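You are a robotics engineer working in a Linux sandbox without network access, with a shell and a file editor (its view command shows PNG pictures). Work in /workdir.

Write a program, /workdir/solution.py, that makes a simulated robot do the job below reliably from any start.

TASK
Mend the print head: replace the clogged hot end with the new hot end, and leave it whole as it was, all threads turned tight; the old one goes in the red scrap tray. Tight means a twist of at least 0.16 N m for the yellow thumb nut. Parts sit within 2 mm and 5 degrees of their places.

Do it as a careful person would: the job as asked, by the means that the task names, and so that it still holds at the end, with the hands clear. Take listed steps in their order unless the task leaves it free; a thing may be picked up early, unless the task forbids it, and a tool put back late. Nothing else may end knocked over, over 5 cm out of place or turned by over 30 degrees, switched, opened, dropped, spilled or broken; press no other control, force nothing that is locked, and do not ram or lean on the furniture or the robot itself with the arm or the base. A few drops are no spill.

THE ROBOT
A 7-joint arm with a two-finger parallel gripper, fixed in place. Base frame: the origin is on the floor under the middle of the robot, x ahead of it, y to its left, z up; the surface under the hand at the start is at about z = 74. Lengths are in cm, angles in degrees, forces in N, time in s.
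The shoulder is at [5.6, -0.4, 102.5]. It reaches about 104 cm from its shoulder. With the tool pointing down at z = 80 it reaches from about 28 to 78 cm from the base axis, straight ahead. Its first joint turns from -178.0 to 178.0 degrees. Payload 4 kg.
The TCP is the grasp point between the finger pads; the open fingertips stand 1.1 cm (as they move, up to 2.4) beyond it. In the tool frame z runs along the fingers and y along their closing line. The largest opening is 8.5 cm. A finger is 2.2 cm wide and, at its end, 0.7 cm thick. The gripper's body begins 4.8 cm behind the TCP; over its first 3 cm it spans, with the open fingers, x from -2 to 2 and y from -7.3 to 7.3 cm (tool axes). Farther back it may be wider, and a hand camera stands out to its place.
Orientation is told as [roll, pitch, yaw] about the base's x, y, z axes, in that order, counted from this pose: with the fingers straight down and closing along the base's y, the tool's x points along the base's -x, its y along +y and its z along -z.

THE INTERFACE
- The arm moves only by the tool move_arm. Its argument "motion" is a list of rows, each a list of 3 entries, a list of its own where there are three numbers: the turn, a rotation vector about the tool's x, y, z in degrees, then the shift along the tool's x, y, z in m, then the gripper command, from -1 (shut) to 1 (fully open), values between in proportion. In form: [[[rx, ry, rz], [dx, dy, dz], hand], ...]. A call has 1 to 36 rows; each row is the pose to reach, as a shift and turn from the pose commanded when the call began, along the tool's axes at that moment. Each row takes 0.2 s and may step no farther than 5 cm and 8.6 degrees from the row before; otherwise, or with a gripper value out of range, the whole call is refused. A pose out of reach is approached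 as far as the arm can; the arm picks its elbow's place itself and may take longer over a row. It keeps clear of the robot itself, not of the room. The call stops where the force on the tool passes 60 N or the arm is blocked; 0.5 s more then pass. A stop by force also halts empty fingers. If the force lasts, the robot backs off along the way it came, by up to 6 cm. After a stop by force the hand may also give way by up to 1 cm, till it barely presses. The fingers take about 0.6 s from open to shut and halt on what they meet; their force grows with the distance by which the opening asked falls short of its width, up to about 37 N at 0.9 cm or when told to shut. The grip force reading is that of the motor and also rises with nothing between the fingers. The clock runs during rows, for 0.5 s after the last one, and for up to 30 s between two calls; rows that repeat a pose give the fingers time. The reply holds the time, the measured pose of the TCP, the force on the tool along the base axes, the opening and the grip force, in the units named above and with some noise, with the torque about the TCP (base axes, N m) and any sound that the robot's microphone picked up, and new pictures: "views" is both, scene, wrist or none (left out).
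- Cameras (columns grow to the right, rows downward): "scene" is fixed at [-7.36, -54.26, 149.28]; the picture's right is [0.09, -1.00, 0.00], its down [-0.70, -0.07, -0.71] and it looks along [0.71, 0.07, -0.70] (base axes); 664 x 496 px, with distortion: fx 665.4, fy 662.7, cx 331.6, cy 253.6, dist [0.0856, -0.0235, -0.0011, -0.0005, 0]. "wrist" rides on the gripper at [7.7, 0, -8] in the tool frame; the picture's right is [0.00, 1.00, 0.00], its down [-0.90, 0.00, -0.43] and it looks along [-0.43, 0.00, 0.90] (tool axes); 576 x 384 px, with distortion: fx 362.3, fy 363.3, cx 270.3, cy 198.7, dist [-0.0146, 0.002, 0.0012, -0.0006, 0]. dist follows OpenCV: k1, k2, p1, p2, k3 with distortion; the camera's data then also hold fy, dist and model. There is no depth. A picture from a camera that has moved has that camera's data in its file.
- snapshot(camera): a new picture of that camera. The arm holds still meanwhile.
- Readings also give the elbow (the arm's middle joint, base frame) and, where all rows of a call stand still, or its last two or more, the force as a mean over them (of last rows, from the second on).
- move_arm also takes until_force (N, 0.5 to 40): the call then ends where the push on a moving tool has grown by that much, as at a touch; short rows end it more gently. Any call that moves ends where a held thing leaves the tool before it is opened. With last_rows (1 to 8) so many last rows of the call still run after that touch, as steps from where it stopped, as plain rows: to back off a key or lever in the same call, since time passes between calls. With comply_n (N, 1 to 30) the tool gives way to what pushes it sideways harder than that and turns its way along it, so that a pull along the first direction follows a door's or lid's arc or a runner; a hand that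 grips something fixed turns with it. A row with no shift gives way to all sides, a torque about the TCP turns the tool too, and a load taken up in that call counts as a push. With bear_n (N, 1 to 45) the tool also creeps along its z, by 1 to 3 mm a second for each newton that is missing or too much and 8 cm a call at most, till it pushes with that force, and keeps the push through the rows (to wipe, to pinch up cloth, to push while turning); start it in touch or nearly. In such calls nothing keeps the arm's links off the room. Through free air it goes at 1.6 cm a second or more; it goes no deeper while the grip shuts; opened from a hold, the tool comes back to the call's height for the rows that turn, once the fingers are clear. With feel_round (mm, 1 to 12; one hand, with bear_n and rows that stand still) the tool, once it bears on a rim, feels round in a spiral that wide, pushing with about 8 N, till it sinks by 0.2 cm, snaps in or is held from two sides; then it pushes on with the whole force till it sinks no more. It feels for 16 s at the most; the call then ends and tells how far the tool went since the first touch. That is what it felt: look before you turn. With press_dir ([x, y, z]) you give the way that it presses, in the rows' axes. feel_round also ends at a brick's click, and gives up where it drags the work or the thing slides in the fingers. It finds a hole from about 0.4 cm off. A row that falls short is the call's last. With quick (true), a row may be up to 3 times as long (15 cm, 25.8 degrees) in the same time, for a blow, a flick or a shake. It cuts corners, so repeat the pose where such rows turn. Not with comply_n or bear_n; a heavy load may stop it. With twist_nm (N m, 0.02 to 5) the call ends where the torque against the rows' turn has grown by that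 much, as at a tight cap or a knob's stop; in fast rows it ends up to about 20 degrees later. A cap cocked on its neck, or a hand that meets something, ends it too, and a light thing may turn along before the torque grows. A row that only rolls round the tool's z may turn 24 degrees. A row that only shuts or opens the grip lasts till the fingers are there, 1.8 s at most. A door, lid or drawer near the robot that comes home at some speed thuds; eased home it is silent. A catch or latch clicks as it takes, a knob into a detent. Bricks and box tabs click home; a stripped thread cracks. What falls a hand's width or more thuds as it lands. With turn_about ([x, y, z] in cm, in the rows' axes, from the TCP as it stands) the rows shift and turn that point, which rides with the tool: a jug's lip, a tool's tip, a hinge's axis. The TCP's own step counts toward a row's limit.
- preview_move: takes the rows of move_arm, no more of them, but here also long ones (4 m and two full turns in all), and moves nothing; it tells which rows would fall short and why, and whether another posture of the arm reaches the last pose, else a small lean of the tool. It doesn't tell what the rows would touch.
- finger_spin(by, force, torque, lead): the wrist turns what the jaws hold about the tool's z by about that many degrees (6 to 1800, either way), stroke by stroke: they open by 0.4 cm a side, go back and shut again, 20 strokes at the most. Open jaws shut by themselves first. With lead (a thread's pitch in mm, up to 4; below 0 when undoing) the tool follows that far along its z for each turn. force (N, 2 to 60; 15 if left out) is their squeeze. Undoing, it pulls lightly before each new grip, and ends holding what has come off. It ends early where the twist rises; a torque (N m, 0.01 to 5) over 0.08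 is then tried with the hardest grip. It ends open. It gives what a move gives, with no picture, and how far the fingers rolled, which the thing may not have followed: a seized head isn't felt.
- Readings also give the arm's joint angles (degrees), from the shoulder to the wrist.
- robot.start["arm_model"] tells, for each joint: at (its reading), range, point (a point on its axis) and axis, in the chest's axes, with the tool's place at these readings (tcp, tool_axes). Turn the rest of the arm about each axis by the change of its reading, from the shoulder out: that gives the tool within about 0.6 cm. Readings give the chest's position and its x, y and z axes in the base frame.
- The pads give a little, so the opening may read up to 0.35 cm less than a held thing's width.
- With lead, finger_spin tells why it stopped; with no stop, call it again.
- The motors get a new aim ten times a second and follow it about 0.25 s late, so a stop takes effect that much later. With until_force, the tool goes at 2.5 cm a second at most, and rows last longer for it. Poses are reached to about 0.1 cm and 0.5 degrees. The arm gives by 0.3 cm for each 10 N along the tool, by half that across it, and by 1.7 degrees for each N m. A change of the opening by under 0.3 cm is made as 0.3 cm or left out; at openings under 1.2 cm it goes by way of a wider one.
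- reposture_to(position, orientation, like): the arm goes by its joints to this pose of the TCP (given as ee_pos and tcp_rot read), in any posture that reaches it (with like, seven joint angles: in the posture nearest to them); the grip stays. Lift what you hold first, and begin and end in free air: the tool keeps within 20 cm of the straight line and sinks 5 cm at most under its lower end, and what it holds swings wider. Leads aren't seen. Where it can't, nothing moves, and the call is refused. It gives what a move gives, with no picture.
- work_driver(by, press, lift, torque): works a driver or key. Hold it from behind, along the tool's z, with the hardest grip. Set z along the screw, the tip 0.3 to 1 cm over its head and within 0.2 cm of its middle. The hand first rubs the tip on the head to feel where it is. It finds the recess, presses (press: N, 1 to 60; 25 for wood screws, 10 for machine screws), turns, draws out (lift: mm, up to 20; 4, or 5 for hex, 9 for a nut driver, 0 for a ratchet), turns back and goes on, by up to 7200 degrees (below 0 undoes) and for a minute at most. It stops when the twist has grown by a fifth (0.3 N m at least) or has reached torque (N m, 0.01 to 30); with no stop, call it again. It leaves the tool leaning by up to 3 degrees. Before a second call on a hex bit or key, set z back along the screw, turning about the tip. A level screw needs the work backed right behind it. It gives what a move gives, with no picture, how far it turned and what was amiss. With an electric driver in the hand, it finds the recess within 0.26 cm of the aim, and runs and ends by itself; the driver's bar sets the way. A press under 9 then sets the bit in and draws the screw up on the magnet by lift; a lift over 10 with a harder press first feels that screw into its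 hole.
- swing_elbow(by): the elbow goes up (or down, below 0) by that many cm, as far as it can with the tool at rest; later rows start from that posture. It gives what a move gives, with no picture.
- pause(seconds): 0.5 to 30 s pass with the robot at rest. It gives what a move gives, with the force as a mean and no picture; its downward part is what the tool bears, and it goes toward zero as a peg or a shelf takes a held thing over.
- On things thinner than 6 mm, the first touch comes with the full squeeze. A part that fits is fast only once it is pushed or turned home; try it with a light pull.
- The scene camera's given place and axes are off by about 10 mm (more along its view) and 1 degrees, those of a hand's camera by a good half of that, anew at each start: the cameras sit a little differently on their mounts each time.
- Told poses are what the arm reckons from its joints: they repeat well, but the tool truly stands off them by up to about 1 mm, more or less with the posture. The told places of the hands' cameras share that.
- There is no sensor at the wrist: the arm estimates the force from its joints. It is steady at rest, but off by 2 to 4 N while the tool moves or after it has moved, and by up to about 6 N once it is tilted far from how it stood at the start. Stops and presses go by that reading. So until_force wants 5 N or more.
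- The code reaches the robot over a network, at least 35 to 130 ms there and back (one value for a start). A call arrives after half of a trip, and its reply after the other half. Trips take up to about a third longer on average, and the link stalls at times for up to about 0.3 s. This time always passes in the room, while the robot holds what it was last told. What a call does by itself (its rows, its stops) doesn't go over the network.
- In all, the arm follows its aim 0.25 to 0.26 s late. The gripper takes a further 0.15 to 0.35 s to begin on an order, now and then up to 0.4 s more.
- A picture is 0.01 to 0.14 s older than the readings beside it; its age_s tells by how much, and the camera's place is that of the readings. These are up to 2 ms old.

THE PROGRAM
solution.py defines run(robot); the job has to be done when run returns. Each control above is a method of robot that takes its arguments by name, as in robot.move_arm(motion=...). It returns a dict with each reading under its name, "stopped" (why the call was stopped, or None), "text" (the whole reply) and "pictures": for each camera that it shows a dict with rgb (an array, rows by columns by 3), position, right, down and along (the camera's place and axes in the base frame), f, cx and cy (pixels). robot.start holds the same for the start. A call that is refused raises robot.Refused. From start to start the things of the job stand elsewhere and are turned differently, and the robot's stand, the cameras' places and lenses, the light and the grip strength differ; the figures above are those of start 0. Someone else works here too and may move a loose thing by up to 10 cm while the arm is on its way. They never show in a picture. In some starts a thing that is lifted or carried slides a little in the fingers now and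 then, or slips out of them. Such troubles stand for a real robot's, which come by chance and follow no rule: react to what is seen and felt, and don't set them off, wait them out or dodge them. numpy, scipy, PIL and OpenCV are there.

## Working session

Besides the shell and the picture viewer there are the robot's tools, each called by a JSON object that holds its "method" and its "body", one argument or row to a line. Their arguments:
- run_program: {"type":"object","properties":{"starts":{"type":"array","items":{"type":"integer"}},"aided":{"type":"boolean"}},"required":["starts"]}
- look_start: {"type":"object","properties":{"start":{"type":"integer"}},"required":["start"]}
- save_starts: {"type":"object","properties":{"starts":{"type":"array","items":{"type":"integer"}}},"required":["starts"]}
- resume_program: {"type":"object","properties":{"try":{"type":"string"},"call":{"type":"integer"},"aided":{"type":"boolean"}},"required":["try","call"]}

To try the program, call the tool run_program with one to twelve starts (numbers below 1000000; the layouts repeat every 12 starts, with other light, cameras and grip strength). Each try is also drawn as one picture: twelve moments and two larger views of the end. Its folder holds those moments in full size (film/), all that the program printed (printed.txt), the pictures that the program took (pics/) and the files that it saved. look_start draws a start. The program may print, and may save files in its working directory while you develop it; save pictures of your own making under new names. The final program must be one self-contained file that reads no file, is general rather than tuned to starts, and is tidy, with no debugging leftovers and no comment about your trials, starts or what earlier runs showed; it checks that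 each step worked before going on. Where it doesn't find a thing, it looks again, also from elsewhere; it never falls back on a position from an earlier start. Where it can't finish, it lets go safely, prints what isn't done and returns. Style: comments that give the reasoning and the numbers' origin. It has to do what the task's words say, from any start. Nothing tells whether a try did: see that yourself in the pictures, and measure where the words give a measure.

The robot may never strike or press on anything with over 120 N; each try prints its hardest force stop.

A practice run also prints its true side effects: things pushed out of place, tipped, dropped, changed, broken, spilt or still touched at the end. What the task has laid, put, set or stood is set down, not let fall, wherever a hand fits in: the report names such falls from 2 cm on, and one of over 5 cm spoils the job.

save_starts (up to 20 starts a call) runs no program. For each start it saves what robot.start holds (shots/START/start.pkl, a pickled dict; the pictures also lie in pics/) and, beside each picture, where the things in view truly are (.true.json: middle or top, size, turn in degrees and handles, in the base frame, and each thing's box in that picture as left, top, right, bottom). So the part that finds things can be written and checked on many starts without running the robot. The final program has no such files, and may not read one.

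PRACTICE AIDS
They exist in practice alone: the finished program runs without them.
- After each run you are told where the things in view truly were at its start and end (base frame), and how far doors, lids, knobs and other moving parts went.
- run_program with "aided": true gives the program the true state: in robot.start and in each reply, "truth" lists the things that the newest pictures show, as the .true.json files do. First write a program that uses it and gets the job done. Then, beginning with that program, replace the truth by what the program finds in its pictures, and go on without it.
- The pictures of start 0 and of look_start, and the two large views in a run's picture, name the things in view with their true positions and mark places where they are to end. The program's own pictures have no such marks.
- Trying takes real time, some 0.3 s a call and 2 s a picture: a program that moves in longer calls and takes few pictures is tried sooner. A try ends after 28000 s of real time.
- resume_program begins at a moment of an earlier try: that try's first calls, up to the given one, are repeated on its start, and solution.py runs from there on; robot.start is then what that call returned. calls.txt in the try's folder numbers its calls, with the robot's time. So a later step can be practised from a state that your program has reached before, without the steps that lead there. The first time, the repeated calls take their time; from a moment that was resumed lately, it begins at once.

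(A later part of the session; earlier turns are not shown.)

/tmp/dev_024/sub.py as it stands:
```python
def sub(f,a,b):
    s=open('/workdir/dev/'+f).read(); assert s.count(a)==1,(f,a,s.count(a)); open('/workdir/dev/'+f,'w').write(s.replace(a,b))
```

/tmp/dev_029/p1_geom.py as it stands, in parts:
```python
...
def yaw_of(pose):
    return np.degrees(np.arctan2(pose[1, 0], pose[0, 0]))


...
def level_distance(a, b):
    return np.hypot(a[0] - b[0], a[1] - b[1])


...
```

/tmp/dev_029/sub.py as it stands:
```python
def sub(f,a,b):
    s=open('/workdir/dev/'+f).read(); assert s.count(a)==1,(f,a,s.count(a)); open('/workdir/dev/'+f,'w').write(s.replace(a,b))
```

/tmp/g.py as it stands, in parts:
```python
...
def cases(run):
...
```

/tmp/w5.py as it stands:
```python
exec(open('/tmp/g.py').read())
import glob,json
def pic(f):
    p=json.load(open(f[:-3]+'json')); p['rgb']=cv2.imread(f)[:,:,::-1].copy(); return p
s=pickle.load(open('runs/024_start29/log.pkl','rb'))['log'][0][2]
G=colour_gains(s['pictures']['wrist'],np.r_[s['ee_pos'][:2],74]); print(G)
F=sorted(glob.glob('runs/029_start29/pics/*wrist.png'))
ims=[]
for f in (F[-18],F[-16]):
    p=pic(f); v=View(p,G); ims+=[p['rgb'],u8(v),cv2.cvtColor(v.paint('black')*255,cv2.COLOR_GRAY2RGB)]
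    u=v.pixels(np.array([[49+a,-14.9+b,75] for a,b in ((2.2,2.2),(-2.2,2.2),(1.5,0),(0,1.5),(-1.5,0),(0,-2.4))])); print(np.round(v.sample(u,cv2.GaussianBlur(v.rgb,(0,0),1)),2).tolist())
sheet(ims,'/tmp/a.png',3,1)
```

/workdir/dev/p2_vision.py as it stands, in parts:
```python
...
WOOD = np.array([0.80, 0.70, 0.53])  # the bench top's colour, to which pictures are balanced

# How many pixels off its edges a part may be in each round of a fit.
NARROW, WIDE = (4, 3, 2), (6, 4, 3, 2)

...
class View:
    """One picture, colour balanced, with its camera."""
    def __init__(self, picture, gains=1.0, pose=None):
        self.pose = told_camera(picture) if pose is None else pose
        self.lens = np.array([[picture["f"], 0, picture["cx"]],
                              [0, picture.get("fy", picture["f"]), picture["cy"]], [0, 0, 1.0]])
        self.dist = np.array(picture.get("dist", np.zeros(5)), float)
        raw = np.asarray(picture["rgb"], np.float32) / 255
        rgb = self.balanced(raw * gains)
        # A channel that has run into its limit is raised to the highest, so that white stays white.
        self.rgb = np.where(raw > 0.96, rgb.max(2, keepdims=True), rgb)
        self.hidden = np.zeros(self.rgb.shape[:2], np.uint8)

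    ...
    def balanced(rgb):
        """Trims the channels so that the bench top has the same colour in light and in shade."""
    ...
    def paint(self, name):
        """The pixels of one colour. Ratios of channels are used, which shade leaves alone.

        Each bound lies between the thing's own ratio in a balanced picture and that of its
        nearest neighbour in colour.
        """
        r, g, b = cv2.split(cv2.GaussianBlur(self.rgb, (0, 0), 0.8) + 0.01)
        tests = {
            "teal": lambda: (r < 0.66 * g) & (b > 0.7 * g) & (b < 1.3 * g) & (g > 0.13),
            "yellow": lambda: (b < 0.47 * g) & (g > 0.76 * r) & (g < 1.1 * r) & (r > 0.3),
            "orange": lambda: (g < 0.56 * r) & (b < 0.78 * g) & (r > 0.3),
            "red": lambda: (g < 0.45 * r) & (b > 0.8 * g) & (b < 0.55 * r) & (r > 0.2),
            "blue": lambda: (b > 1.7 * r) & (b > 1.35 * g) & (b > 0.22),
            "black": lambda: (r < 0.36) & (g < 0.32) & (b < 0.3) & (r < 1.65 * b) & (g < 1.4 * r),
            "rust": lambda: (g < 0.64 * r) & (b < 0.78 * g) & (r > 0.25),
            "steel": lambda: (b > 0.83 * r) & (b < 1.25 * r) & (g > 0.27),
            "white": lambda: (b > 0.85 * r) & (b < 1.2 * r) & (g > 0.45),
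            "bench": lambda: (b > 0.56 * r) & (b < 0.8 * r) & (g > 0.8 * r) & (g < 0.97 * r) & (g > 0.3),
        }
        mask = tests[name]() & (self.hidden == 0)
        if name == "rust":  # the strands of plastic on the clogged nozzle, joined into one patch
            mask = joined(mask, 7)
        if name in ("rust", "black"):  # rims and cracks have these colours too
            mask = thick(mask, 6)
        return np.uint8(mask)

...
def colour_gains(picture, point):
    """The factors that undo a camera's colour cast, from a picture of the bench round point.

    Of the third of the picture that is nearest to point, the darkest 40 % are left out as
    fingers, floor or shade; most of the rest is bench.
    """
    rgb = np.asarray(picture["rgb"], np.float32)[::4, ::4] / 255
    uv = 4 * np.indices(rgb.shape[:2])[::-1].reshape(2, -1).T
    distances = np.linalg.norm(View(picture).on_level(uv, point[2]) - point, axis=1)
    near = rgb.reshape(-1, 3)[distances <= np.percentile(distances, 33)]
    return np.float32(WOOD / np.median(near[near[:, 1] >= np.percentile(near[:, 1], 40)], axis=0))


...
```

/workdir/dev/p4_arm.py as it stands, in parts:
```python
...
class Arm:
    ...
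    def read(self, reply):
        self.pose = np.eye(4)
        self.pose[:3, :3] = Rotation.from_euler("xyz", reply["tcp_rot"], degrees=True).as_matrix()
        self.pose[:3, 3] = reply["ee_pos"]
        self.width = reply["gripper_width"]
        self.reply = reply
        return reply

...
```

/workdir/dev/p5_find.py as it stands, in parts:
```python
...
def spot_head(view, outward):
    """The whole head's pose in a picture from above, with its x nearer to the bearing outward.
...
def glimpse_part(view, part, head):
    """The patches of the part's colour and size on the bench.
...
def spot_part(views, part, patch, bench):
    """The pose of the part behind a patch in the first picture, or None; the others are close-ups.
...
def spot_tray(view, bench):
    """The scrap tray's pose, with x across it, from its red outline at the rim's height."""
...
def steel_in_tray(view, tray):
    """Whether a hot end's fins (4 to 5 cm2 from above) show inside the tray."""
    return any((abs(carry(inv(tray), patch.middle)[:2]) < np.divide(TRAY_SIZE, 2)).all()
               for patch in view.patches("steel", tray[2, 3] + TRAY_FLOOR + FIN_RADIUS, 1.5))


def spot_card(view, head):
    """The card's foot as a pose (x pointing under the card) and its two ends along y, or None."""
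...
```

View /tmp/a.png

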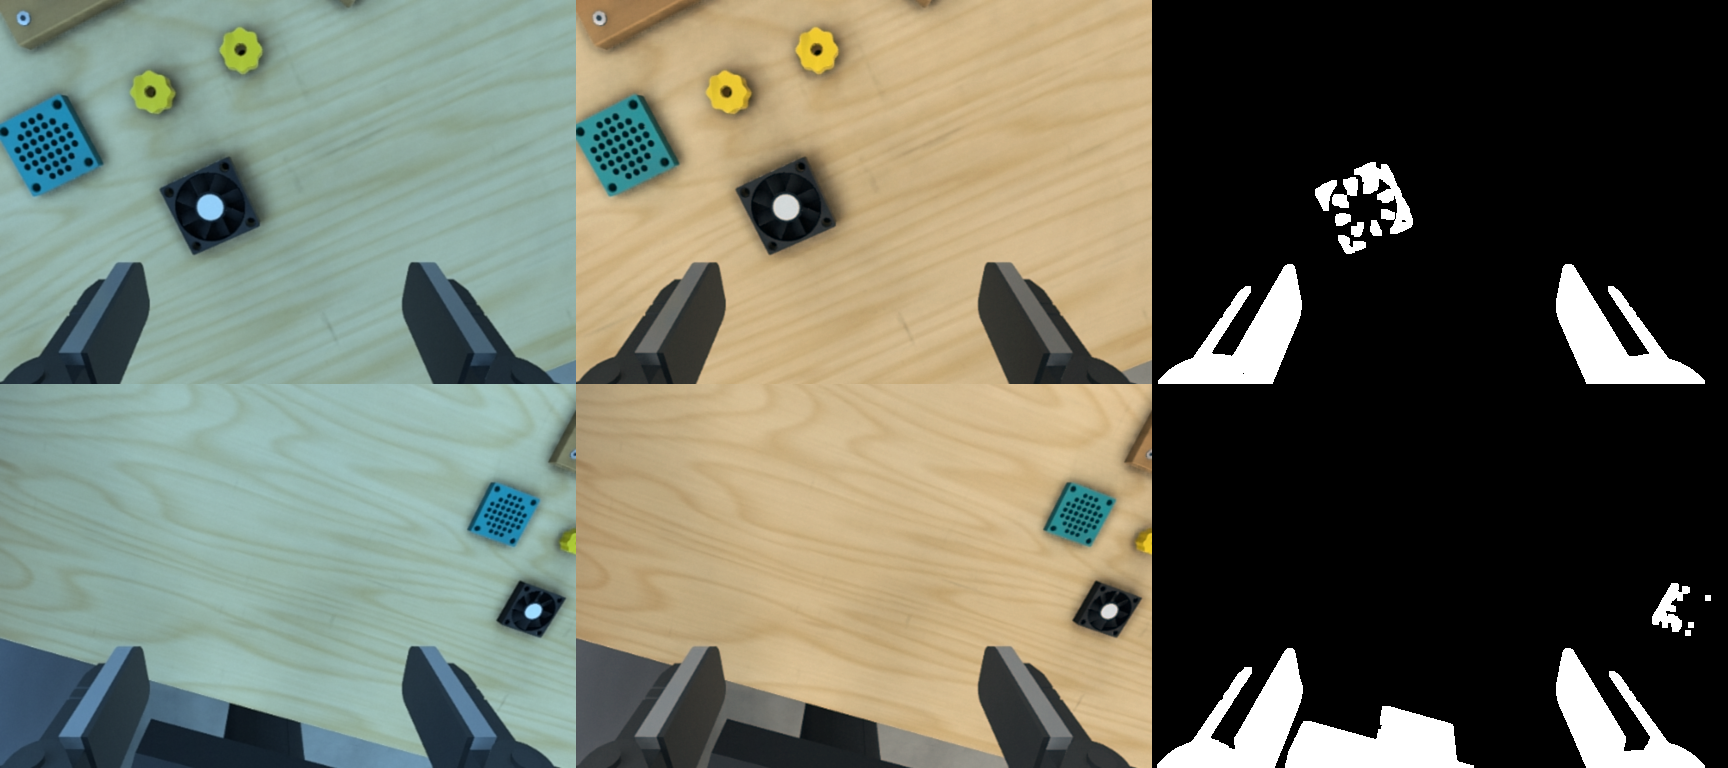

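```bash
cd /workdir; python3 - <<'E'
import sys; sys.path.insert(0,'dev')
from sub import sub
sub('p2_vision.py','''        rgb = self.balanced(raw * gains)
''','''        rgb = self.balanced(np.maximum((raw + TOE) * gains - TOE, 0))
''')
sub('p2_vision.py','''    return np.float32(WOOD / np.median(near[near[:, 1] >= np.percentile(near[:, 1], 40)], axis=0))
''','''    bench = np.median(near[near[:, 1] >= np.percentile(near[:, 1], 40)], axis=0)
    return np.float32((WOOD + TOE) / (bench + TOE))
''')
sub('p2_vision.py','''
# How many pixels off''','''TOE = 0.055  # the sRGB curve's offset: a colour cast scales a pixel's value plus this

# How many pixels off''')
sub('p2_vision.py','''            "black": lambda: (r < 0.36) & (g < 0.32) & (b < 0.3) & (r < 1.65 * b) & (g < 1.4 * r),
''','''            "black": lambda: (r < 0.36) & (g < 0.32) & (b < 0.3) & (r < 1.65 * b + 0.02) & (g < 1.4 * r + 0.02),
''')
E
cat > /tmp/w6.py <<'E'
exec(open('/tmp/g.py').read())
def lin(v): return np.where(v<.04045,v/12.92,((v+.055)/1.055)**2.4)
def enc(l): return np.where(l<.0031308,l*12.92,1.055*np.maximum(l,1e-9)**(1/2.4)-.055)
CASTS=dict(none=(1,1,1),mint=(.62,1.25,2.05),warm=(1.45,1,.55),magenta=(1.2,.8,1.25),green=(.8,1.25,.8),dark=(.4,.4,.4),bright=(1.7,1.7,1.7))
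def recast(p,c):
    lut=np.stack([np.clip(enc(lin(np.arange(256)/255)*k)*255+.5,0,255) for k in c],1).astype(np.uint8)
    q=dict(p); q['rgb']=cv2.LUT(np.ascontiguousarray(p['rgb'],np.uint8),lut[:,None]); return q
for run in sys.argv[1:]:
    C=[(job,V,n,views,part,old,flat) for job,V,n,views,part,old,flat in cases(run)]
    job,V=C[0][:2]; s=V[0].r
    for name,c in CASTS.items():
        G=colour_gains(recast(s['pictures']['wrist'],c),np.r_[s['ee_pos'][:2],74])
        def again(v):
            w=View(recast(v.r['pictures']['wrist'],c),G,v.pose); w.hidden=v.hidden; return w
        out=[]
        for _,_,n,views,part,old,flat in C:
            W=[again(v) for v in views]; part.pose=old
            P=sorted(glimpse_part(W[0],part,job.head),key=lambda p:level_distance(p.middle,old[:3,3]))
            pose,f=spot_part(W,part,P[0],job.bench) if P else (None,None)
            out.append('X:'+part.name if pose is None else f"{np.linalg.norm((pose-old)[:3,3]):.2f}"+('' if f==flat else '!'))
        T=[again(v) for v in V if 'find_tray' in v.tag][-1]; t=spot_tray(T,job.bench)
        H=[spot_head(again(v),yaw_of(job.head)) is not None for v in V if 'calibrate' in v.tag or 'find_head' in v.tag]
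        F=[v for v in V if 'free_spot' in v.tag][0]; b=again(F).paint('bench').sum()/F.paint('bench').sum()
        K=[v for v in V if 'survey' in v.tag][:25]; k=sum(spot_card(again(v),job.head) is not None for v in K)
        print(run,name.ljust(8),' '.join(out),'| tray',t is not None and steel_in_tray(T,t),'head',sum(H),len(H),'bench',round(b,2),'card',k,flush=True)
E
export OMP_NUM_THREADS=1; (timeout 550 python3 /tmp/w6.py 024_start24 024_start28 > /tmp/o1 2>&1 &  timeout 550 python3 /tmp/w6.py 024_start32 024_start30 > /tmp/o2 2>&1; wait); cat /tmp/o1 /tmp/o2 | cut -c1-170; python3 /tmp/w5.py > /dev/null
```

```text
024_start24 none     0.00 0.00 0.00 0.00 0.00 0.00 0.00 0.00 | tray True head 6 7 bench 1.0 card 6
024_start24 mint     0.00 0.00 0.00 0.00 0.00 0.00 0.00 0.00 | tray True head 6 7 bench 1.0 card 6
024_start24 warm     0.00 0.00 0.00 0.00 0.00 0.00 0.00 0.00 | tray True head 6 7 bench 1.0 card 6
024_start24 magenta  0.00 0.00 0.00 0.00 0.00 0.00 0.00 0.00 | tray True head 6 7 bench 1.0 card 6
024_start24 green    0.00 0.00 0.00 0.00 0.00 0.00 0.00 0.00 | tray True head 6 7 bench 1.0 card 6
024_start24 dark     0.00 0.00 0.00 0.00 0.00 0.00 0.00 0.00 | tray True head 6 7 bench 1.0 card 6
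024_start24 bright   0.00 0.00 0.00 0.00 0.00 0.00 0.00 0.00 | tray True head 6 7 bench 1.0 card 6
024_start28 none     0.00 0.00 0.00 0.00 0.00 0.00 | tray True head 6 7 bench 1.0 card 3
024_start28 mint     0.00 0.00 0.00 0.00 0.00 0.00 | tray True head 6 7 bench 1.0 card 3
024_start28 warm     0.00 0.00 0.00 0.00 0.00 0.00 | tray True head 6 7 bench 1.0 card 3
024_start28 magenta  0.00 0.00 0.00 0.00 0.00 0.00 | tray True head 6 7 bench 1.0 card 3
024_start28 green    0.00 0.00 0.00 0.00 0.00 0.00 | tray True head 6 7 bench 1.0 card 3
024_start28 dark     0.00 0.00 0.00 0.00 0.00 0.00 | tray True head 6 7 bench 1.0 card 3
024_start28 bright   0.00 0.00 0.00 0.00 0.00 0.00 | tray True head 6 7 bench 1.0 card 3
024_start32 none     0.04 0.00 0.00 0.00 0.00 0.00 0.00 0.00 0.00 | tray True head 7 7 bench 1.0 card 3
024_start32 mint     0.31! 0.00 0.00 0.00 0.00 0.00 0.00 0.00 0.00 | tray True head 7 7 bench 1.0 card 3
024_start32 warm     0.04 0.00 0.00 0.00 0.00 0.00 0.00 0.00 0.00 | tray True head 7 7 bench 1.0 card 3
024_start32 magenta  0.32! 0.00 0.00 0.00 0.00 0.00 0.00 0.00 0.00 | tray True head 7 7 bench 1.0 card 3
024_start32 green    0.04 0.00 0.00 0.00 0.00 0.00 0.00 0.00 0.00 | tray True head 7 7 bench 1.0 card 3
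024_start32 dark     0.04 0.00 0.00 0.00 0.00 0.00 0.00 0.00 0.00 | tray True head 7 7 bench 1.0 card 3
024_start32 bright   0.03 0.00 0.00 0.00 0.00 0.00 0.00 0.00 0.00 | tray True head 7 7 bench 1.0 card 3
024_start30 none     0.00 0.00 0.00 0.00 0.00 0.00 0.00 | tray True head 7 7 bench 1.0 card 4
024_start30 mint     0.00 0.00 0.00 0.00 0.00 0.00 0.00 | tray True head 7 7 bench 1.0 card 4
024_start30 warm     0.00 0.00 0.00 0.00 0.00 0.00 0.00 | tray True head 7 7 bench 1.0 card 4
024_start30 magenta  0.00 0.00 0.00 0.00 0.00 0.00 0.00 | tray True head 7 7 bench 1.0 card 4
024_start30 green    0.00 0.00 0.00 0.00 0.00 0.00 0.00 | tray True head 7 7 bench 1.0 card 4
024_start30 dark     0.00 0.00 0.00 0.00 0.00 0.00 0.00 | tray True head 7 7 bench 1.0 card 4
024_start30 bright   0.00 0.00 0.00 0.00 0.00 0.00 0.00 | tray True head 7 7 bench 1.0 card 4
```

View /tmp/a.png

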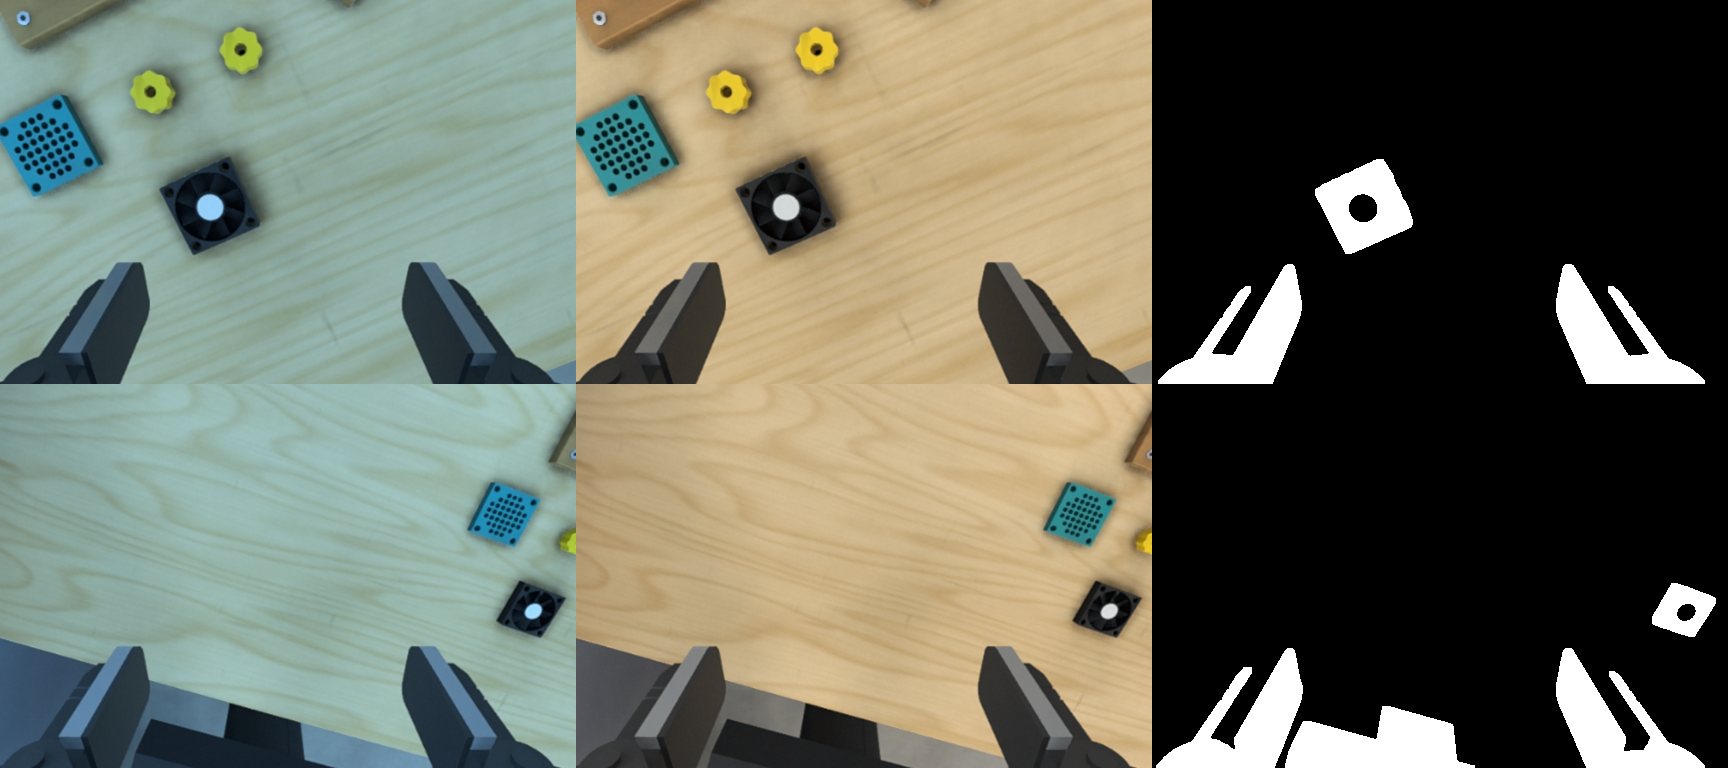

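```bash
cd /workdir; cat dev/build.sh; grep -n "trial" dev/p*.py; dev/build.sh; python3 /tmp/lint.py; wc solution.py; awk '{ if (length($0) > 115) print FILENAME": "FNR": "length($0) }' solution.py; diff /tmp/clean_029.py solution.py
```

```text
#!/bin/bash
# build.sh                      clean build
# build.sh t_x.py [run tag]     dev build, optionally with a checkpoint embedded
cd /workdir
if [ -z "$1" ]; then cat dev/p[0-9]_*.py | grep -v '^\s*note(' > solution.py
else
  cat dev/p[0-9]_*.py dev/hooks.py > solution.py
  if [ -n "$2" ]; then python3 -c "
import pickle,base64,sys
c=pickle.load(open('runs/$2/check.pkl','rb'))['$3']; print('resume call',c['n'],file=sys.stderr)
print('STATE =',repr(base64.b64encode(pickle.dumps(c)).decode()))" >> solution.py; fi
  cat dev/$1 >> solution.py
fi
python3 -c "import ast;ast.parse(open('/workdir/solution.py').read())" && python3 -m pyflakes solution.py 2>/dev/null | head
dev/p2_vision.py:271:        def residuals(trial):
dev/p2_vision.py:272:            moved = guess @ screw_motion(trial * doubt)
dev/p2_vision.py:274:            return np.concatenate(pulls + [1.5 * trial])  # neighbouring samples err alike
unused def run
longest 112 lines 1906
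 1906 12018 90264 solution.py
112a113
> TOE = 0.055  # the sRGB curve's offset: a colour cast scales a pixel's value plus this
151c152
<         rgb = self.balanced(raw * gains)
---
>         rgb = self.balanced(np.maximum((raw + TOE) * gains - TOE, 0))
222c223
<             "black": lambda: (r < 0.36) & (g < 0.32) & (b < 0.3) & (r < 1.65 * b) & (g < 1.4 * r),
---
>             "black": lambda: (r < 0.36) & (g < 0.32) & (b < 0.3) & (r < 1.65 * b + 0.02) & (g < 1.4 * r + 0.02),
262c263,264
<     return np.float32(WOOD / np.median(near[near[:, 1] >= np.percentile(near[:, 1], 40)], axis=0))
---
>     bench = np.median(near[near[:, 1] >= np.percentile(near[:, 1], 40)], axis=0)
>     return np.float32((WOOD + TOE) / (bench + TOE))
```

```bash
cd /workdir; sed -n 264,285p dev/p2_vision.py; sed -i '271s/trial/change/;272s/trial/change/;274s/trial/change/' dev/p2_vision.py; sed -n 255,290p dev/p2_vision.py | grep -n change; dev/build.sh; python3 /tmp/lint.py; grep -n -i "trial\|start [0-9]\|earlier run\|debug\|TODO" solution.py
```

```text
    """
    doubt = np.asarray(doubt, float)
    change = np.zeros(6)
    for reach in reaches:
        pose = guess @ screw_motion(change * doubt)
        matches = [match_edges(view, model, pose, reach) for view in views]

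        def residuals(trial):
            moved = guess @ screw_motion(trial * doubt)
            pulls = [softened(misses(v, m, moved), reach / 4) * m[0][:, 12] for v, m in zip(views, matches)]
            return np.concatenate(pulls + [1.5 * trial])  # neighbouring samples err alike

        change = least_squares(residuals, change, method="lm", max_nfev=100).x
    pose = guess @ screw_motion(change * doubt)
    fitting = sum((abs(misses(v, m, pose)) < 1.0).sum() for v, m in zip(views, matches))
    return pose, fitting / max(sum(m[3] for m in matches), 30)


def search_pose(view, model, guesses, span, step):
    """The best of the guessed poses, each shifted over a level grid, and its score.

    The score is the mean colour step across the edges, capped so that no few edges rule.
12:    change = np.zeros(6)
14:        pose = guess @ screw_motion(change * doubt)
17:        def residuals(change):
18:            moved = guess @ screw_motion(change * doubt)
20:            return np.concatenate(pulls + [1.5 * change])  # neighbouring samples err alike
22:        change = least_squares(residuals, change, method="lm", max_nfev=100).x
23:    pose = guess @ screw_motion(change * doubt)
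unused def run
longest 112 lines 1906
```

```bash
cd /workdir; sed -i '271s/change/candidate/;272s/change/candidate/;274s/change/candidate/' dev/p2_vision.py; sed -n 268,277p dev/p2_vision.py; dev/build.sh; python3 /tmp/lint.py; cp solution.py /tmp/clean_030.py; rm -rf /tmp/dev_030; cp -r dev /tmp/dev_030
```

```text
        pose = guess @ screw_motion(change * doubt)
        matches = [match_edges(view, model, pose, reach) for view in views]

        def residuals(candidate):
            moved = guess @ screw_motion(candidate * doubt)
            pulls = [softened(misses(v, m, moved), reach / 4) * m[0][:, 12] for v, m in zip(views, matches)]
            return np.concatenate(pulls + [1.5 * candidate])  # neighbouring samples err alike

        change = least_squares(residuals, change, method="lm", max_nfev=100).x
    pose = guess @ screw_motion(change * doubt)
unused def run
longest 112 lines 1906
```

{"method": "run_program", "body": {
  "starts": [29,47,48,49,50,51,52,53,54,55,56,57]
}}

```text
start 29: the program ran to its end; ended at 1142 s after 680 calls; force stops 0; side effects: none; picture: runs/030_start29/film.png
truly, at the start (base frame, cm): new hot end middle [54.1, -28.8, 75.1], turned -127.0 degrees; orange fan shroud middle [69.0, -15.0, 77.5], turned -90.0 degrees; black cooling fan middle [69.0, -15.0, 79.6], turned -90.0 degrees; teal fan grille middle [69.0, -15.0, 80.5], turned -90.0 degrees; yellow thumb nut middle [67.0, -13.0, 81.6], turned -90.0 degrees; yellow thumb nut middle [71.0, -17.0, 81.6], turned -90.0 degrees; clogged hot end middle [68.7, -15.0, 77.5], turned -90.0 degrees; red scrap tray top [73.0, 14.0, 74.4], turned -87.0 degrees; spare part rest middle [62.0, -28.7, 75.0], turned -64.0 degrees
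truly, at the end (base frame, cm): new hot end middle [68.7, -15.1, 77.5], turned -90.0 degrees; orange fan shroud middle [69.0, -15.0, 77.5], turned -90.0 degrees; black cooling fan middle [69.0, -15.1, 79.6], turned -90.0 degrees; teal fan grille middle [68.9, -15.0, 80.5], turned -90.0 degrees; yellow thumb nut middle [67.0, -13.0, 81.6], turned -167.0 degrees; yellow thumb nut middle [71.0, -17.0, 81.6], turned -167.0 degrees; clogged hot end middle [72.3, 13.9, 75.5], turned -87.0 degrees; spare part rest middle [62.0, -28.7, 75.0], turned -64.0 degrees; leaflet middle [94.3, -25.6, 87.3], turned -87.0 degrees; red scrap tray middle [73.0, 14.0, 75.4], turned -87.0 degrees
The new hot end is in, the head is whole with both nuts tight, and the old one lies in the tray.

start 47: the program ran to its end; ended at 1310 s after 841 calls; force stops 0; side effects: none; picture: runs/030_start47/film.png
truly, at the start (base frame, cm): new hot end middle [63.1, -29.1, 75.1], turned -155.0 degrees; orange fan shroud middle [69.0, -15.0, 77.5], turned -90.0 degrees; black cooling fan middle [69.0, -15.0, 79.6], turned -90.0 degrees; teal fan grille middle [69.0, -15.0, 80.5], turned -90.0 degrees; yellow thumb nut middle [67.0, -13.0, 81.6], turned -90.0 degrees; yellow thumb nut middle [71.0, -17.0, 81.6], turned -90.0 degrees; clogged hot end middle [68.7, -15.0, 77.5], turned -90.0 degrees; red scrap tray top [73.0, 14.0, 74.4], turned -87.0 degrees; spare part rest middle [69.0, -38.0, 75.0], turned -90.0 degrees
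truly, at the end (base frame, cm): new hot end middle [68.7, -15.0, 77.5], turned -90.0 degrees; orange fan shroud middle [69.0, -15.0, 77.5], turned -90.0 degrees; black cooling fan middle [69.0, -15.0, 79.6], turned -90.0 degrees; teal fan grille middle [69.0, -15.0, 80.5], turned -90.0 degrees; yellow thumb nut middle [67.0, -13.0, 81.6], turned -158.0 degrees; yellow thumb nut middle [71.0, -17.0, 81.6], turned -164.0 degrees; clogged hot end middle [72.2, 13.9, 75.5], turned -87.0 degrees; red scrap tray top [73.0, 14.0, 74.4], turned -87.0 degrees; spare part rest middle [69.0, -38.0, 75.0], turned -90.0 degrees; leaflet middle [96.4, -15.4, 87.3], turned -86.0 degrees; red scrap tray middle [73.0, 14.0, 75.4], turned -87.0 degrees
The new hot end is in, the head is whole with both nuts tight, and the old one lies in the tray.

start 48: the program ran to its end; ended at 1119 s after 700 calls; force stops 0; side effects: none; picture: runs/030_start48/film.png
truly, at the start (base frame, cm): new hot end middle [40.7, -71.4, 75.1], turned -115.0 degrees; orange fan shroud middle [45.3, -52.3, 77.5], turned -135.0 degrees; black cooling fan middle [45.3, -52.3, 79.6], turned -135.0 degrees; teal fan grille middle [45.3, -52.3, 80.5], turned -135.0 degrees; yellow thumb nut middle [45.3, -49.5, 81.6], turned -135.0 degrees; yellow thumb nut middle [45.3, -55.2, 81.6], turned -135.0 degrees; clogged hot end middle [45.0, -52.1, 77.5], turned -135.0 degrees; red scrap tray top [68.6, -34.6, 74.4], turned -132.0 degrees
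truly, at the end (base frame, cm): new hot end middle [45.1, -52.1, 77.5], turned -135.0 degrees; orange fan shroud middle [45.3, -52.4, 77.5], turned -135.0 degrees; black cooling fan middle [45.3, -52.4, 79.6], turned -135.0 degrees; teal fan grille middle [45.3, -52.3, 80.5], turned -135.0 degrees; yellow thumb nut middle [45.3, -49.5, 81.6], turned 130.0 degrees; yellow thumb nut middle [45.3, -55.2, 81.6], turned 128.0 degrees; clogged hot end middle [67.6, -34.5, 75.5], turned -132.0 degrees; spare part rest middle [29.0, -68.6, 75.0], turned -135.0 degrees; leaflet middle [65.1, -72.4, 87.3], turned -137.0 degrees; red scrap tray middle [68.6, -34.6, 75.4], turned -132.0 degrees
The new hot end is in, the head is whole with both nuts tight, and the old one lies in the tray.

start 49: the program ran to its end; ended at 1168 s after 734 calls; force stops 0; side effects: none; picture: runs/030_start49/film.png
truly, at the start (base frame, cm): new hot end middle [76.4, -30.3, 75.1], turned 49.0 degrees; orange fan shroud middle [69.0, -15.0, 77.5], turned -90.0 degrees; black cooling fan middle [69.0, -15.0, 79.6], turned -90.0 degrees; teal fan grille middle [69.0, -15.0, 80.5], turned -90.0 degrees; yellow thumb nut middle [67.0, -13.0, 81.6], turned -90.0 degrees; yellow thumb nut middle [71.0, -17.0, 81.6], turned -90.0 degrees; clogged hot end middle [68.7, -15.0, 77.5], turned -90.0 degrees; red scrap tray top [73.0, 14.0, 74.4], turned -87.0 degrees; red scrap tray middle [73.0, 14.0, 75.4], turned -87.0 degrees
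truly, at the end (base frame, cm): new hot end middle [68.7, -15.0, 77.5], turned -90.0 degrees; orange fan shroud middle [69.0, -15.0, 77.5], turned -90.0 degrees; black cooling fan middle [69.0, -15.0, 79.6], turned -90.0 degrees; teal fan grille middle [69.0, -15.0, 80.5], turned -90.0 degrees; yellow thumb nut middle [67.0, -13.0, 81.6], turned -158.0 degrees; yellow thumb nut middle [71.0, -17.0, 81.6], turned -168.0 degrees; clogged hot end middle [72.1, 13.4, 75.5], turned -87.0 degrees; red scrap tray top [73.1, 14.0, 74.4], turned -87.0 degrees; spare part rest middle [69.0, -38.0, 75.0], turned -90.0 degrees; leaflet middle [96.6, -13.8, 87.3], turned -84.0 degrees; red scrap tray middle [73.1, 14.0, 75.4], turned -87.0 degrees
The new hot end is in, the head is whole with both nuts tight, and the old one lies in the tray.

start 50: the program ran to its end; ended at 1288 s after 798 calls; force stops 0; side effects: none; picture: runs/030_start50/film.png
truly, at the start (base frame, cm): new hot end middle [47.0, -65.6, 75.1], turned -61.0 degrees; orange fan shroud middle [38.2, -59.4, 77.5], turned -135.0 degrees; black cooling fan middle [38.2, -59.4, 79.6], turned -135.0 degrees; teal fan grille middle [38.2, -59.4, 80.5], turned -135.0 degrees; yellow thumb nut middle [38.2, -56.6, 81.6], turned -135.0 degrees; yellow thumb nut middle [38.2, -62.2, 81.6], turned -135.0 degrees; clogged hot end middle [38.0, -59.2, 77.5], turned -135.0 degrees; red scrap tray top [61.5, -41.7, 74.4], turned -132.0 degrees; red scrap tray middle [61.5, -41.7, 75.4], turned -132.0 degrees
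truly, at the end (base frame, cm): new hot end middle [38.0, -59.2, 77.5], turned -135.0 degrees; orange fan shroud middle [38.2, -59.4, 77.5], turned -135.0 degrees; black cooling fan middle [38.1, -59.4, 79.6], turned -135.0 degrees; teal fan grille middle [38.2, -59.4, 80.5], turned 135.0 degrees; yellow thumb nut middle [38.2, -56.6, 81.6], turned 141.0 degrees; yellow thumb nut middle [38.2, -62.2, 81.6], turned -167.0 degrees; clogged hot end middle [61.5, -40.8, 75.5], turned -132.0 degrees; red scrap tray top [61.5, -41.7, 74.4], turned -132.0 degrees; spare part rest middle [21.9, -75.7, 75.0], turned -135.0 degrees; leaflet middle [63.8, -69.3, 87.3], turned -138.0 degrees; red scrap tray middle [61.5, -41.7, 75.4], turned -132.0 degrees
The new hot end is in, the head is whole with both nuts tight, and the old one lies in the tray.

start 51: the program ran to its end; ended at 1221 s after 757 calls; force stops 0; side effects: none; picture: runs/030_start51/film.png
truly, at the start (base frame, cm): new hot end middle [26.2, -74.7, 75.4], turned -144.0 degrees; orange fan shroud middle [38.2, -59.4, 77.5], turned -135.0 degrees; black cooling fan middle [38.2, -59.4, 79.6], turned -135.0 degrees; teal fan grille middle [38.2, -59.4, 80.5], turned -135.0 degrees; yellow thumb nut middle [38.2, -56.6, 81.6], turned -135.0 degrees; yellow thumb nut middle [38.2, -62.2, 81.6], turned -135.0 degrees; clogged hot end middle [38.0, -59.2, 77.5], turned -135.0 degrees; red scrap tray top [61.5, -41.7, 74.4], turned -132.0 degrees; red scrap tray middle [61.5, -41.7, 75.4], turned -132.0 degrees
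truly, at the end (base frame, cm): new hot end middle [38.0, -59.2, 77.5], turned -135.0 degrees; orange fan shroud middle [38.2, -59.4, 77.5], turned -135.0 degrees; black cooling fan middle [38.2, -59.4, 79.6], turned -135.0 degrees; teal fan grille middle [38.2, -59.4, 80.5], turned -135.0 degrees; yellow thumb nut middle [38.2, -56.6, 81.6], turned 155.0 degrees; yellow thumb nut middle [38.2, -62.2, 81.6], turned -125.0 degrees; clogged hot end middle [61.0, -41.2, 75.5], turned -132.0 degrees; red scrap tray top [61.5, -41.7, 74.4], turned -132.0 degrees; spare part rest middle [32.8, -76.6, 75.0], turned -118.0 degrees; leaflet middle [59.4, -77.7, 87.3], turned -135.0 degrees; red scrap tray middle [61.5, -41.7, 75.4], turned -132.0 degrees
The new hot end is in, the head is whole with both nuts tight, and the old one lies in the tray.

start 52: the program ran to its end; ended at 1072 s after 650 calls; force stops 0; side effects: none; picture: runs/030_start52/film.png
truly, at the start (base frame, cm): new hot end middle [58.2, -31.3, 75.1], turned 164.0 degrees; orange fan shroud middle [69.0, -25.0, 77.5], turned -90.0 degrees; black cooling fan middle [69.0, -25.0, 79.6], turned -90.0 degrees; teal fan grille middle [69.0, -25.0, 80.5], turned -90.0 degrees; yellow thumb nut middle [67.0, -23.0, 81.6], turned -90.0 degrees; yellow thumb nut middle [71.0, -27.0, 81.6], turned -90.0 degrees; clogged hot end middle [68.7, -25.0, 77.5], turned -90.0 degrees; red scrap tray top [73.0, 4.0, 74.4], turned -87.0 degrees
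truly, at the end (base frame, cm): new hot end middle [68.7, -25.0, 77.5], turned 90.0 degrees; orange fan shroud middle [69.0, -25.0, 77.5], turned -90.0 degrees; black cooling fan middle [69.0, -25.0, 79.6], turned -90.0 degrees; teal fan grille middle [69.0, -25.0, 80.5], turned -90.0 degrees; yellow thumb nut middle [67.0, -23.0, 81.6], turned -122.0 degrees; yellow thumb nut middle [71.0, -27.0, 81.6], turned -125.0 degrees; clogged hot end middle [72.2, 4.6, 75.5], turned -87.0 degrees; red scrap tray top [73.0, 4.0, 74.4], turned -87.0 degrees; leaflet middle [92.1, -30.6, 87.3], turned -101.0 degrees; spare part rest middle [69.0, -48.0, 75.0], turned -90.0 degrees; red scrap tray middle [73.0, 4.0, 75.4], turned -87.0 degrees
The new hot end is in, the head is whole with both nuts tight, and the old one lies in the tray.

start 53: the program ran to its end; ended at 1225 s after 771 calls; force stops 0; side effects: none; picture: runs/030_start53/film.png
truly, at the start (base frame, cm): new hot end middle [54.1, -28.8, 75.1], turned -127.0 degrees; orange fan shroud middle [69.0, -15.0, 77.5], turned -90.0 degrees; black cooling fan middle [69.0, -15.0, 79.6], turned -90.0 degrees; teal fan grille middle [69.0, -15.0, 80.5], turned -90.0 degrees; yellow thumb nut middle [67.0, -13.0, 81.6], turned -90.0 degrees; yellow thumb nut middle [71.0, -17.0, 81.6], turned -90.0 degrees; clogged hot end middle [68.7, -15.0, 77.5], turned -90.0 degrees; red scrap tray top [73.0, 14.0, 74.4], turned -87.0 degrees; spare part rest middle [62.0, -28.7, 75.0], turned -64.0 degrees
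truly, at the end (base frame, cm): new hot end middle [68.7, -14.9, 77.5], turned -90.0 degrees; orange fan shroud middle [69.0, -15.0, 77.5], turned -90.0 degrees; black cooling fan middle [69.1, -15.0, 79.6], turned -90.0 degrees; teal fan grille middle [69.0, -15.0, 80.5], turned -90.0 degrees; yellow thumb nut middle [67.0, -13.0, 81.6], turned -153.0 degrees; yellow thumb nut middle [71.0, -17.0, 81.6], turned -169.0 degrees; clogged hot end middle [72.1, 15.1, 75.5], turned -87.0 degrees; red scrap tray top [73.0, 14.0, 74.4], turned -87.0 degrees; spare part rest middle [62.0, -28.7, 75.0], turned -64.0 degrees; leaflet middle [94.3, -25.6, 87.3], turned -87.0 degrees; red scrap tray middle [73.0, 14.0, 75.4], turned -87.0 degrees
The new hot end is in, the head is whole with both nuts tight, and the old one lies in the tray.

start 54: the program ran to its end; ended at 1389 s after 878 calls; force stops 0; side effects: none; picture: runs/030_start54/film.png
truly, at the start (base frame, cm): new hot end middle [16.4, -70.1, 75.1], turned 75.0 degrees; orange fan shroud middle [38.2, -59.4, 77.5], turned -135.0 degrees; black cooling fan middle [38.2, -59.4, 79.6], turned -135.0 degrees; teal fan grille middle [38.2, -59.4, 80.5], turned -135.0 degrees; yellow thumb nut middle [38.2, -56.6, 81.6], turned -135.0 degrees; yellow thumb nut middle [38.2, -62.2, 81.6], turned -135.0 degrees; clogged hot end middle [38.0, -59.2, 77.5], turned -135.0 degrees; red scrap tray top [61.5, -41.7, 74.4], turned -132.0 degrees; red scrap tray middle [61.5, -41.7, 75.4], turned -132.0 degrees
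truly, at the end (base frame, cm): new hot end middle [37.9, -59.2, 77.5], turned -135.0 degrees; orange fan shroud middle [38.2, -59.4, 77.5], turned -135.0 degrees; black cooling fan middle [38.2, -59.4, 79.6], turned -135.0 degrees; teal fan grille middle [38.2, -59.4, 80.5], turned -135.0 degrees; yellow thumb nut middle [38.2, -56.6, 81.6], turned 153.0 degrees; yellow thumb nut middle [38.2, -62.2, 81.6], turned -127.0 degrees; clogged hot end middle [60.5, -41.6, 75.5], turned -132.0 degrees; leaflet middle [49.8, -84.2, 87.3], turned -127.0 degrees; spare part rest middle [17.9, -77.2, 75.0], turned -146.0 degrees; red scrap tray middle [61.5, -41.7, 75.4], turned -132.0 degrees
The new hot end is in, the head is whole with both nuts tight, and the old one lies in the tray.

start 55: the program ran to its end; ended at 1169 s after 740 calls; force stops 0; side effects: none; picture: runs/030_start55/film.png
truly, at the start (base frame, cm): new hot end middle [60.3, -12.8, 75.1], turned 99.0 degrees; orange fan shroud middle [69.0, -5.0, 77.5], turned -90.0 degrees; black cooling fan middle [69.0, -5.0, 79.6], turned -90.0 degrees; teal fan grille middle [69.0, -5.0, 80.5], turned -90.0 degrees; yellow thumb nut middle [67.0, -3.0, 81.6], turned -90.0 degrees; yellow thumb nut middle [71.0, -7.0, 81.6], turned -90.0 degrees; clogged hot end middle [68.7, -5.0, 77.5], turned -90.0 degrees; red scrap tray top [73.0, 24.0, 74.4], turned -87.0 degrees
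truly, at the end (base frame, cm): new hot end middle [68.7, -5.0, 77.5], turned -90.0 degrees; orange fan shroud middle [69.0, -5.0, 77.5], turned -90.0 degrees; black cooling fan middle [69.1, -5.0, 79.6], turned -90.0 degrees; teal fan grille middle [69.0, -5.0, 80.5], turned -90.0 degrees; yellow thumb nut middle [67.0, -3.0, 81.6], turned -152.0 degrees; yellow thumb nut middle [71.0, -7.0, 81.6], turned -156.0 degrees; clogged hot end middle [72.1, 24.6, 75.5], turned -87.0 degrees; red scrap tray top [73.1, 24.0, 74.4], turned -87.0 degrees; spare part rest middle [69.0, -28.0, 75.0], turned -90.0 degrees; leaflet middle [93.9, -14.9, 87.3], turned -88.0 degrees; red scrap tray middle [73.1, 24.0, 75.4], turned -87.0 degrees
The new hot end is in, the head is whole with both nuts tight, and the old one lies in the tray.

start 56: the program ran to its end; ended at 1160 s after 728 calls; force stops 0; side effects: none; picture: runs/030_start56/film.png
truly, at the start (base frame, cm): new hot end middle [70.0, -6.7, 75.3], turned 154.0 degrees; orange fan shroud middle [69.0, -15.0, 77.5], turned -90.0 degrees; black cooling fan middle [69.0, -15.0, 79.6], turned -90.0 degrees; teal fan grille middle [69.0, -15.0, 80.5], turned -90.0 degrees; yellow thumb nut middle [67.0, -13.0, 81.6], turned -90.0 degrees; yellow thumb nut middle [71.0, -17.0, 81.6], turned -90.0 degrees; clogged hot end middle [68.7, -15.0, 77.5], turned -90.0 degrees; red scrap tray top [73.0, 14.0, 74.4], turned -87.0 degrees
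truly, at the end (base frame, cm): new hot end middle [68.7, -15.0, 77.5], turned -91.0 degrees; orange fan shroud middle [69.0, -15.0, 77.5], turned -90.0 degrees; black cooling fan middle [69.1, -15.0, 79.6], turned -90.0 degrees; teal fan grille middle [69.0, -15.0, 80.5], turned -90.0 degrees; yellow thumb nut middle [67.0, -13.0, 81.6], turned -163.0 degrees; yellow thumb nut middle [71.0, -17.0, 81.6], turned -166.0 degrees; clogged hot end middle [72.1, 14.6, 75.5], turned -87.0 degrees; red scrap tray top [73.0, 14.0, 74.4], turned -87.0 degrees; spare part rest middle [69.0, -38.0, 75.0], turned -90.0 degrees; leaflet middle [96.5, -7.0, 87.3], turned -97.0 degrees; red scrap tray middle [73.0, 14.0, 75.4], turned -87.0 degrees
The new hot end is in, the head is whole with both nuts tight, and the old one lies in the tray.

start 57: the program ran to its end; ended at 1122 s after 689 calls; force stops 0; side effects: none; picture: runs/030_start57/film.png
truly, at the start (base frame, cm): new hot end middle [67.6, -34.7, 75.1], turned 127.0 degrees; orange fan shroud middle [69.0, 0.0, 77.5], turned -90.0 degrees; black cooling fan middle [69.0, 0.0, 79.6], turned -90.0 degrees; teal fan grille middle [69.0, 0.0, 80.5], turned -90.0 degrees; yellow thumb nut middle [67.0, 2.0, 81.6], turned -90.0 degrees; yellow thumb nut middle [71.0, -2.0, 81.6], turned -90.0 degrees; clogged hot end middle [68.7, 0.0, 77.5], turned -90.0 degrees; red scrap tray top [73.0, 29.0, 74.4], turned -87.0 degrees
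truly, at the end (base frame, cm): new hot end middle [68.7, -0.1, 77.5], turned -90.0 degrees; orange fan shroud middle [69.0, 0.0, 77.5], turned -90.0 degrees; black cooling fan middle [68.9, 0.0, 79.6], turned -90.0 degrees; teal fan grille middle [69.0, -0.1, 80.5], turned -90.0 degrees; yellow thumb nut middle [67.0, 2.0, 81.6], turned 140.0 degrees; yellow thumb nut middle [71.0, -2.0, 81.6], turned 179.0 degrees; spare part rest middle [69.9, -27.7, 75.0], turned -87.0 degrees; leaflet middle [98.2, 7.4, 87.3], turned -83.0 degrees; red scrap tray middle [73.0, 29.0, 75.4], turned -87.0 degrees
The new hot end is in, the head is whole with both nuts tight, and the old one lies in the tray.
```

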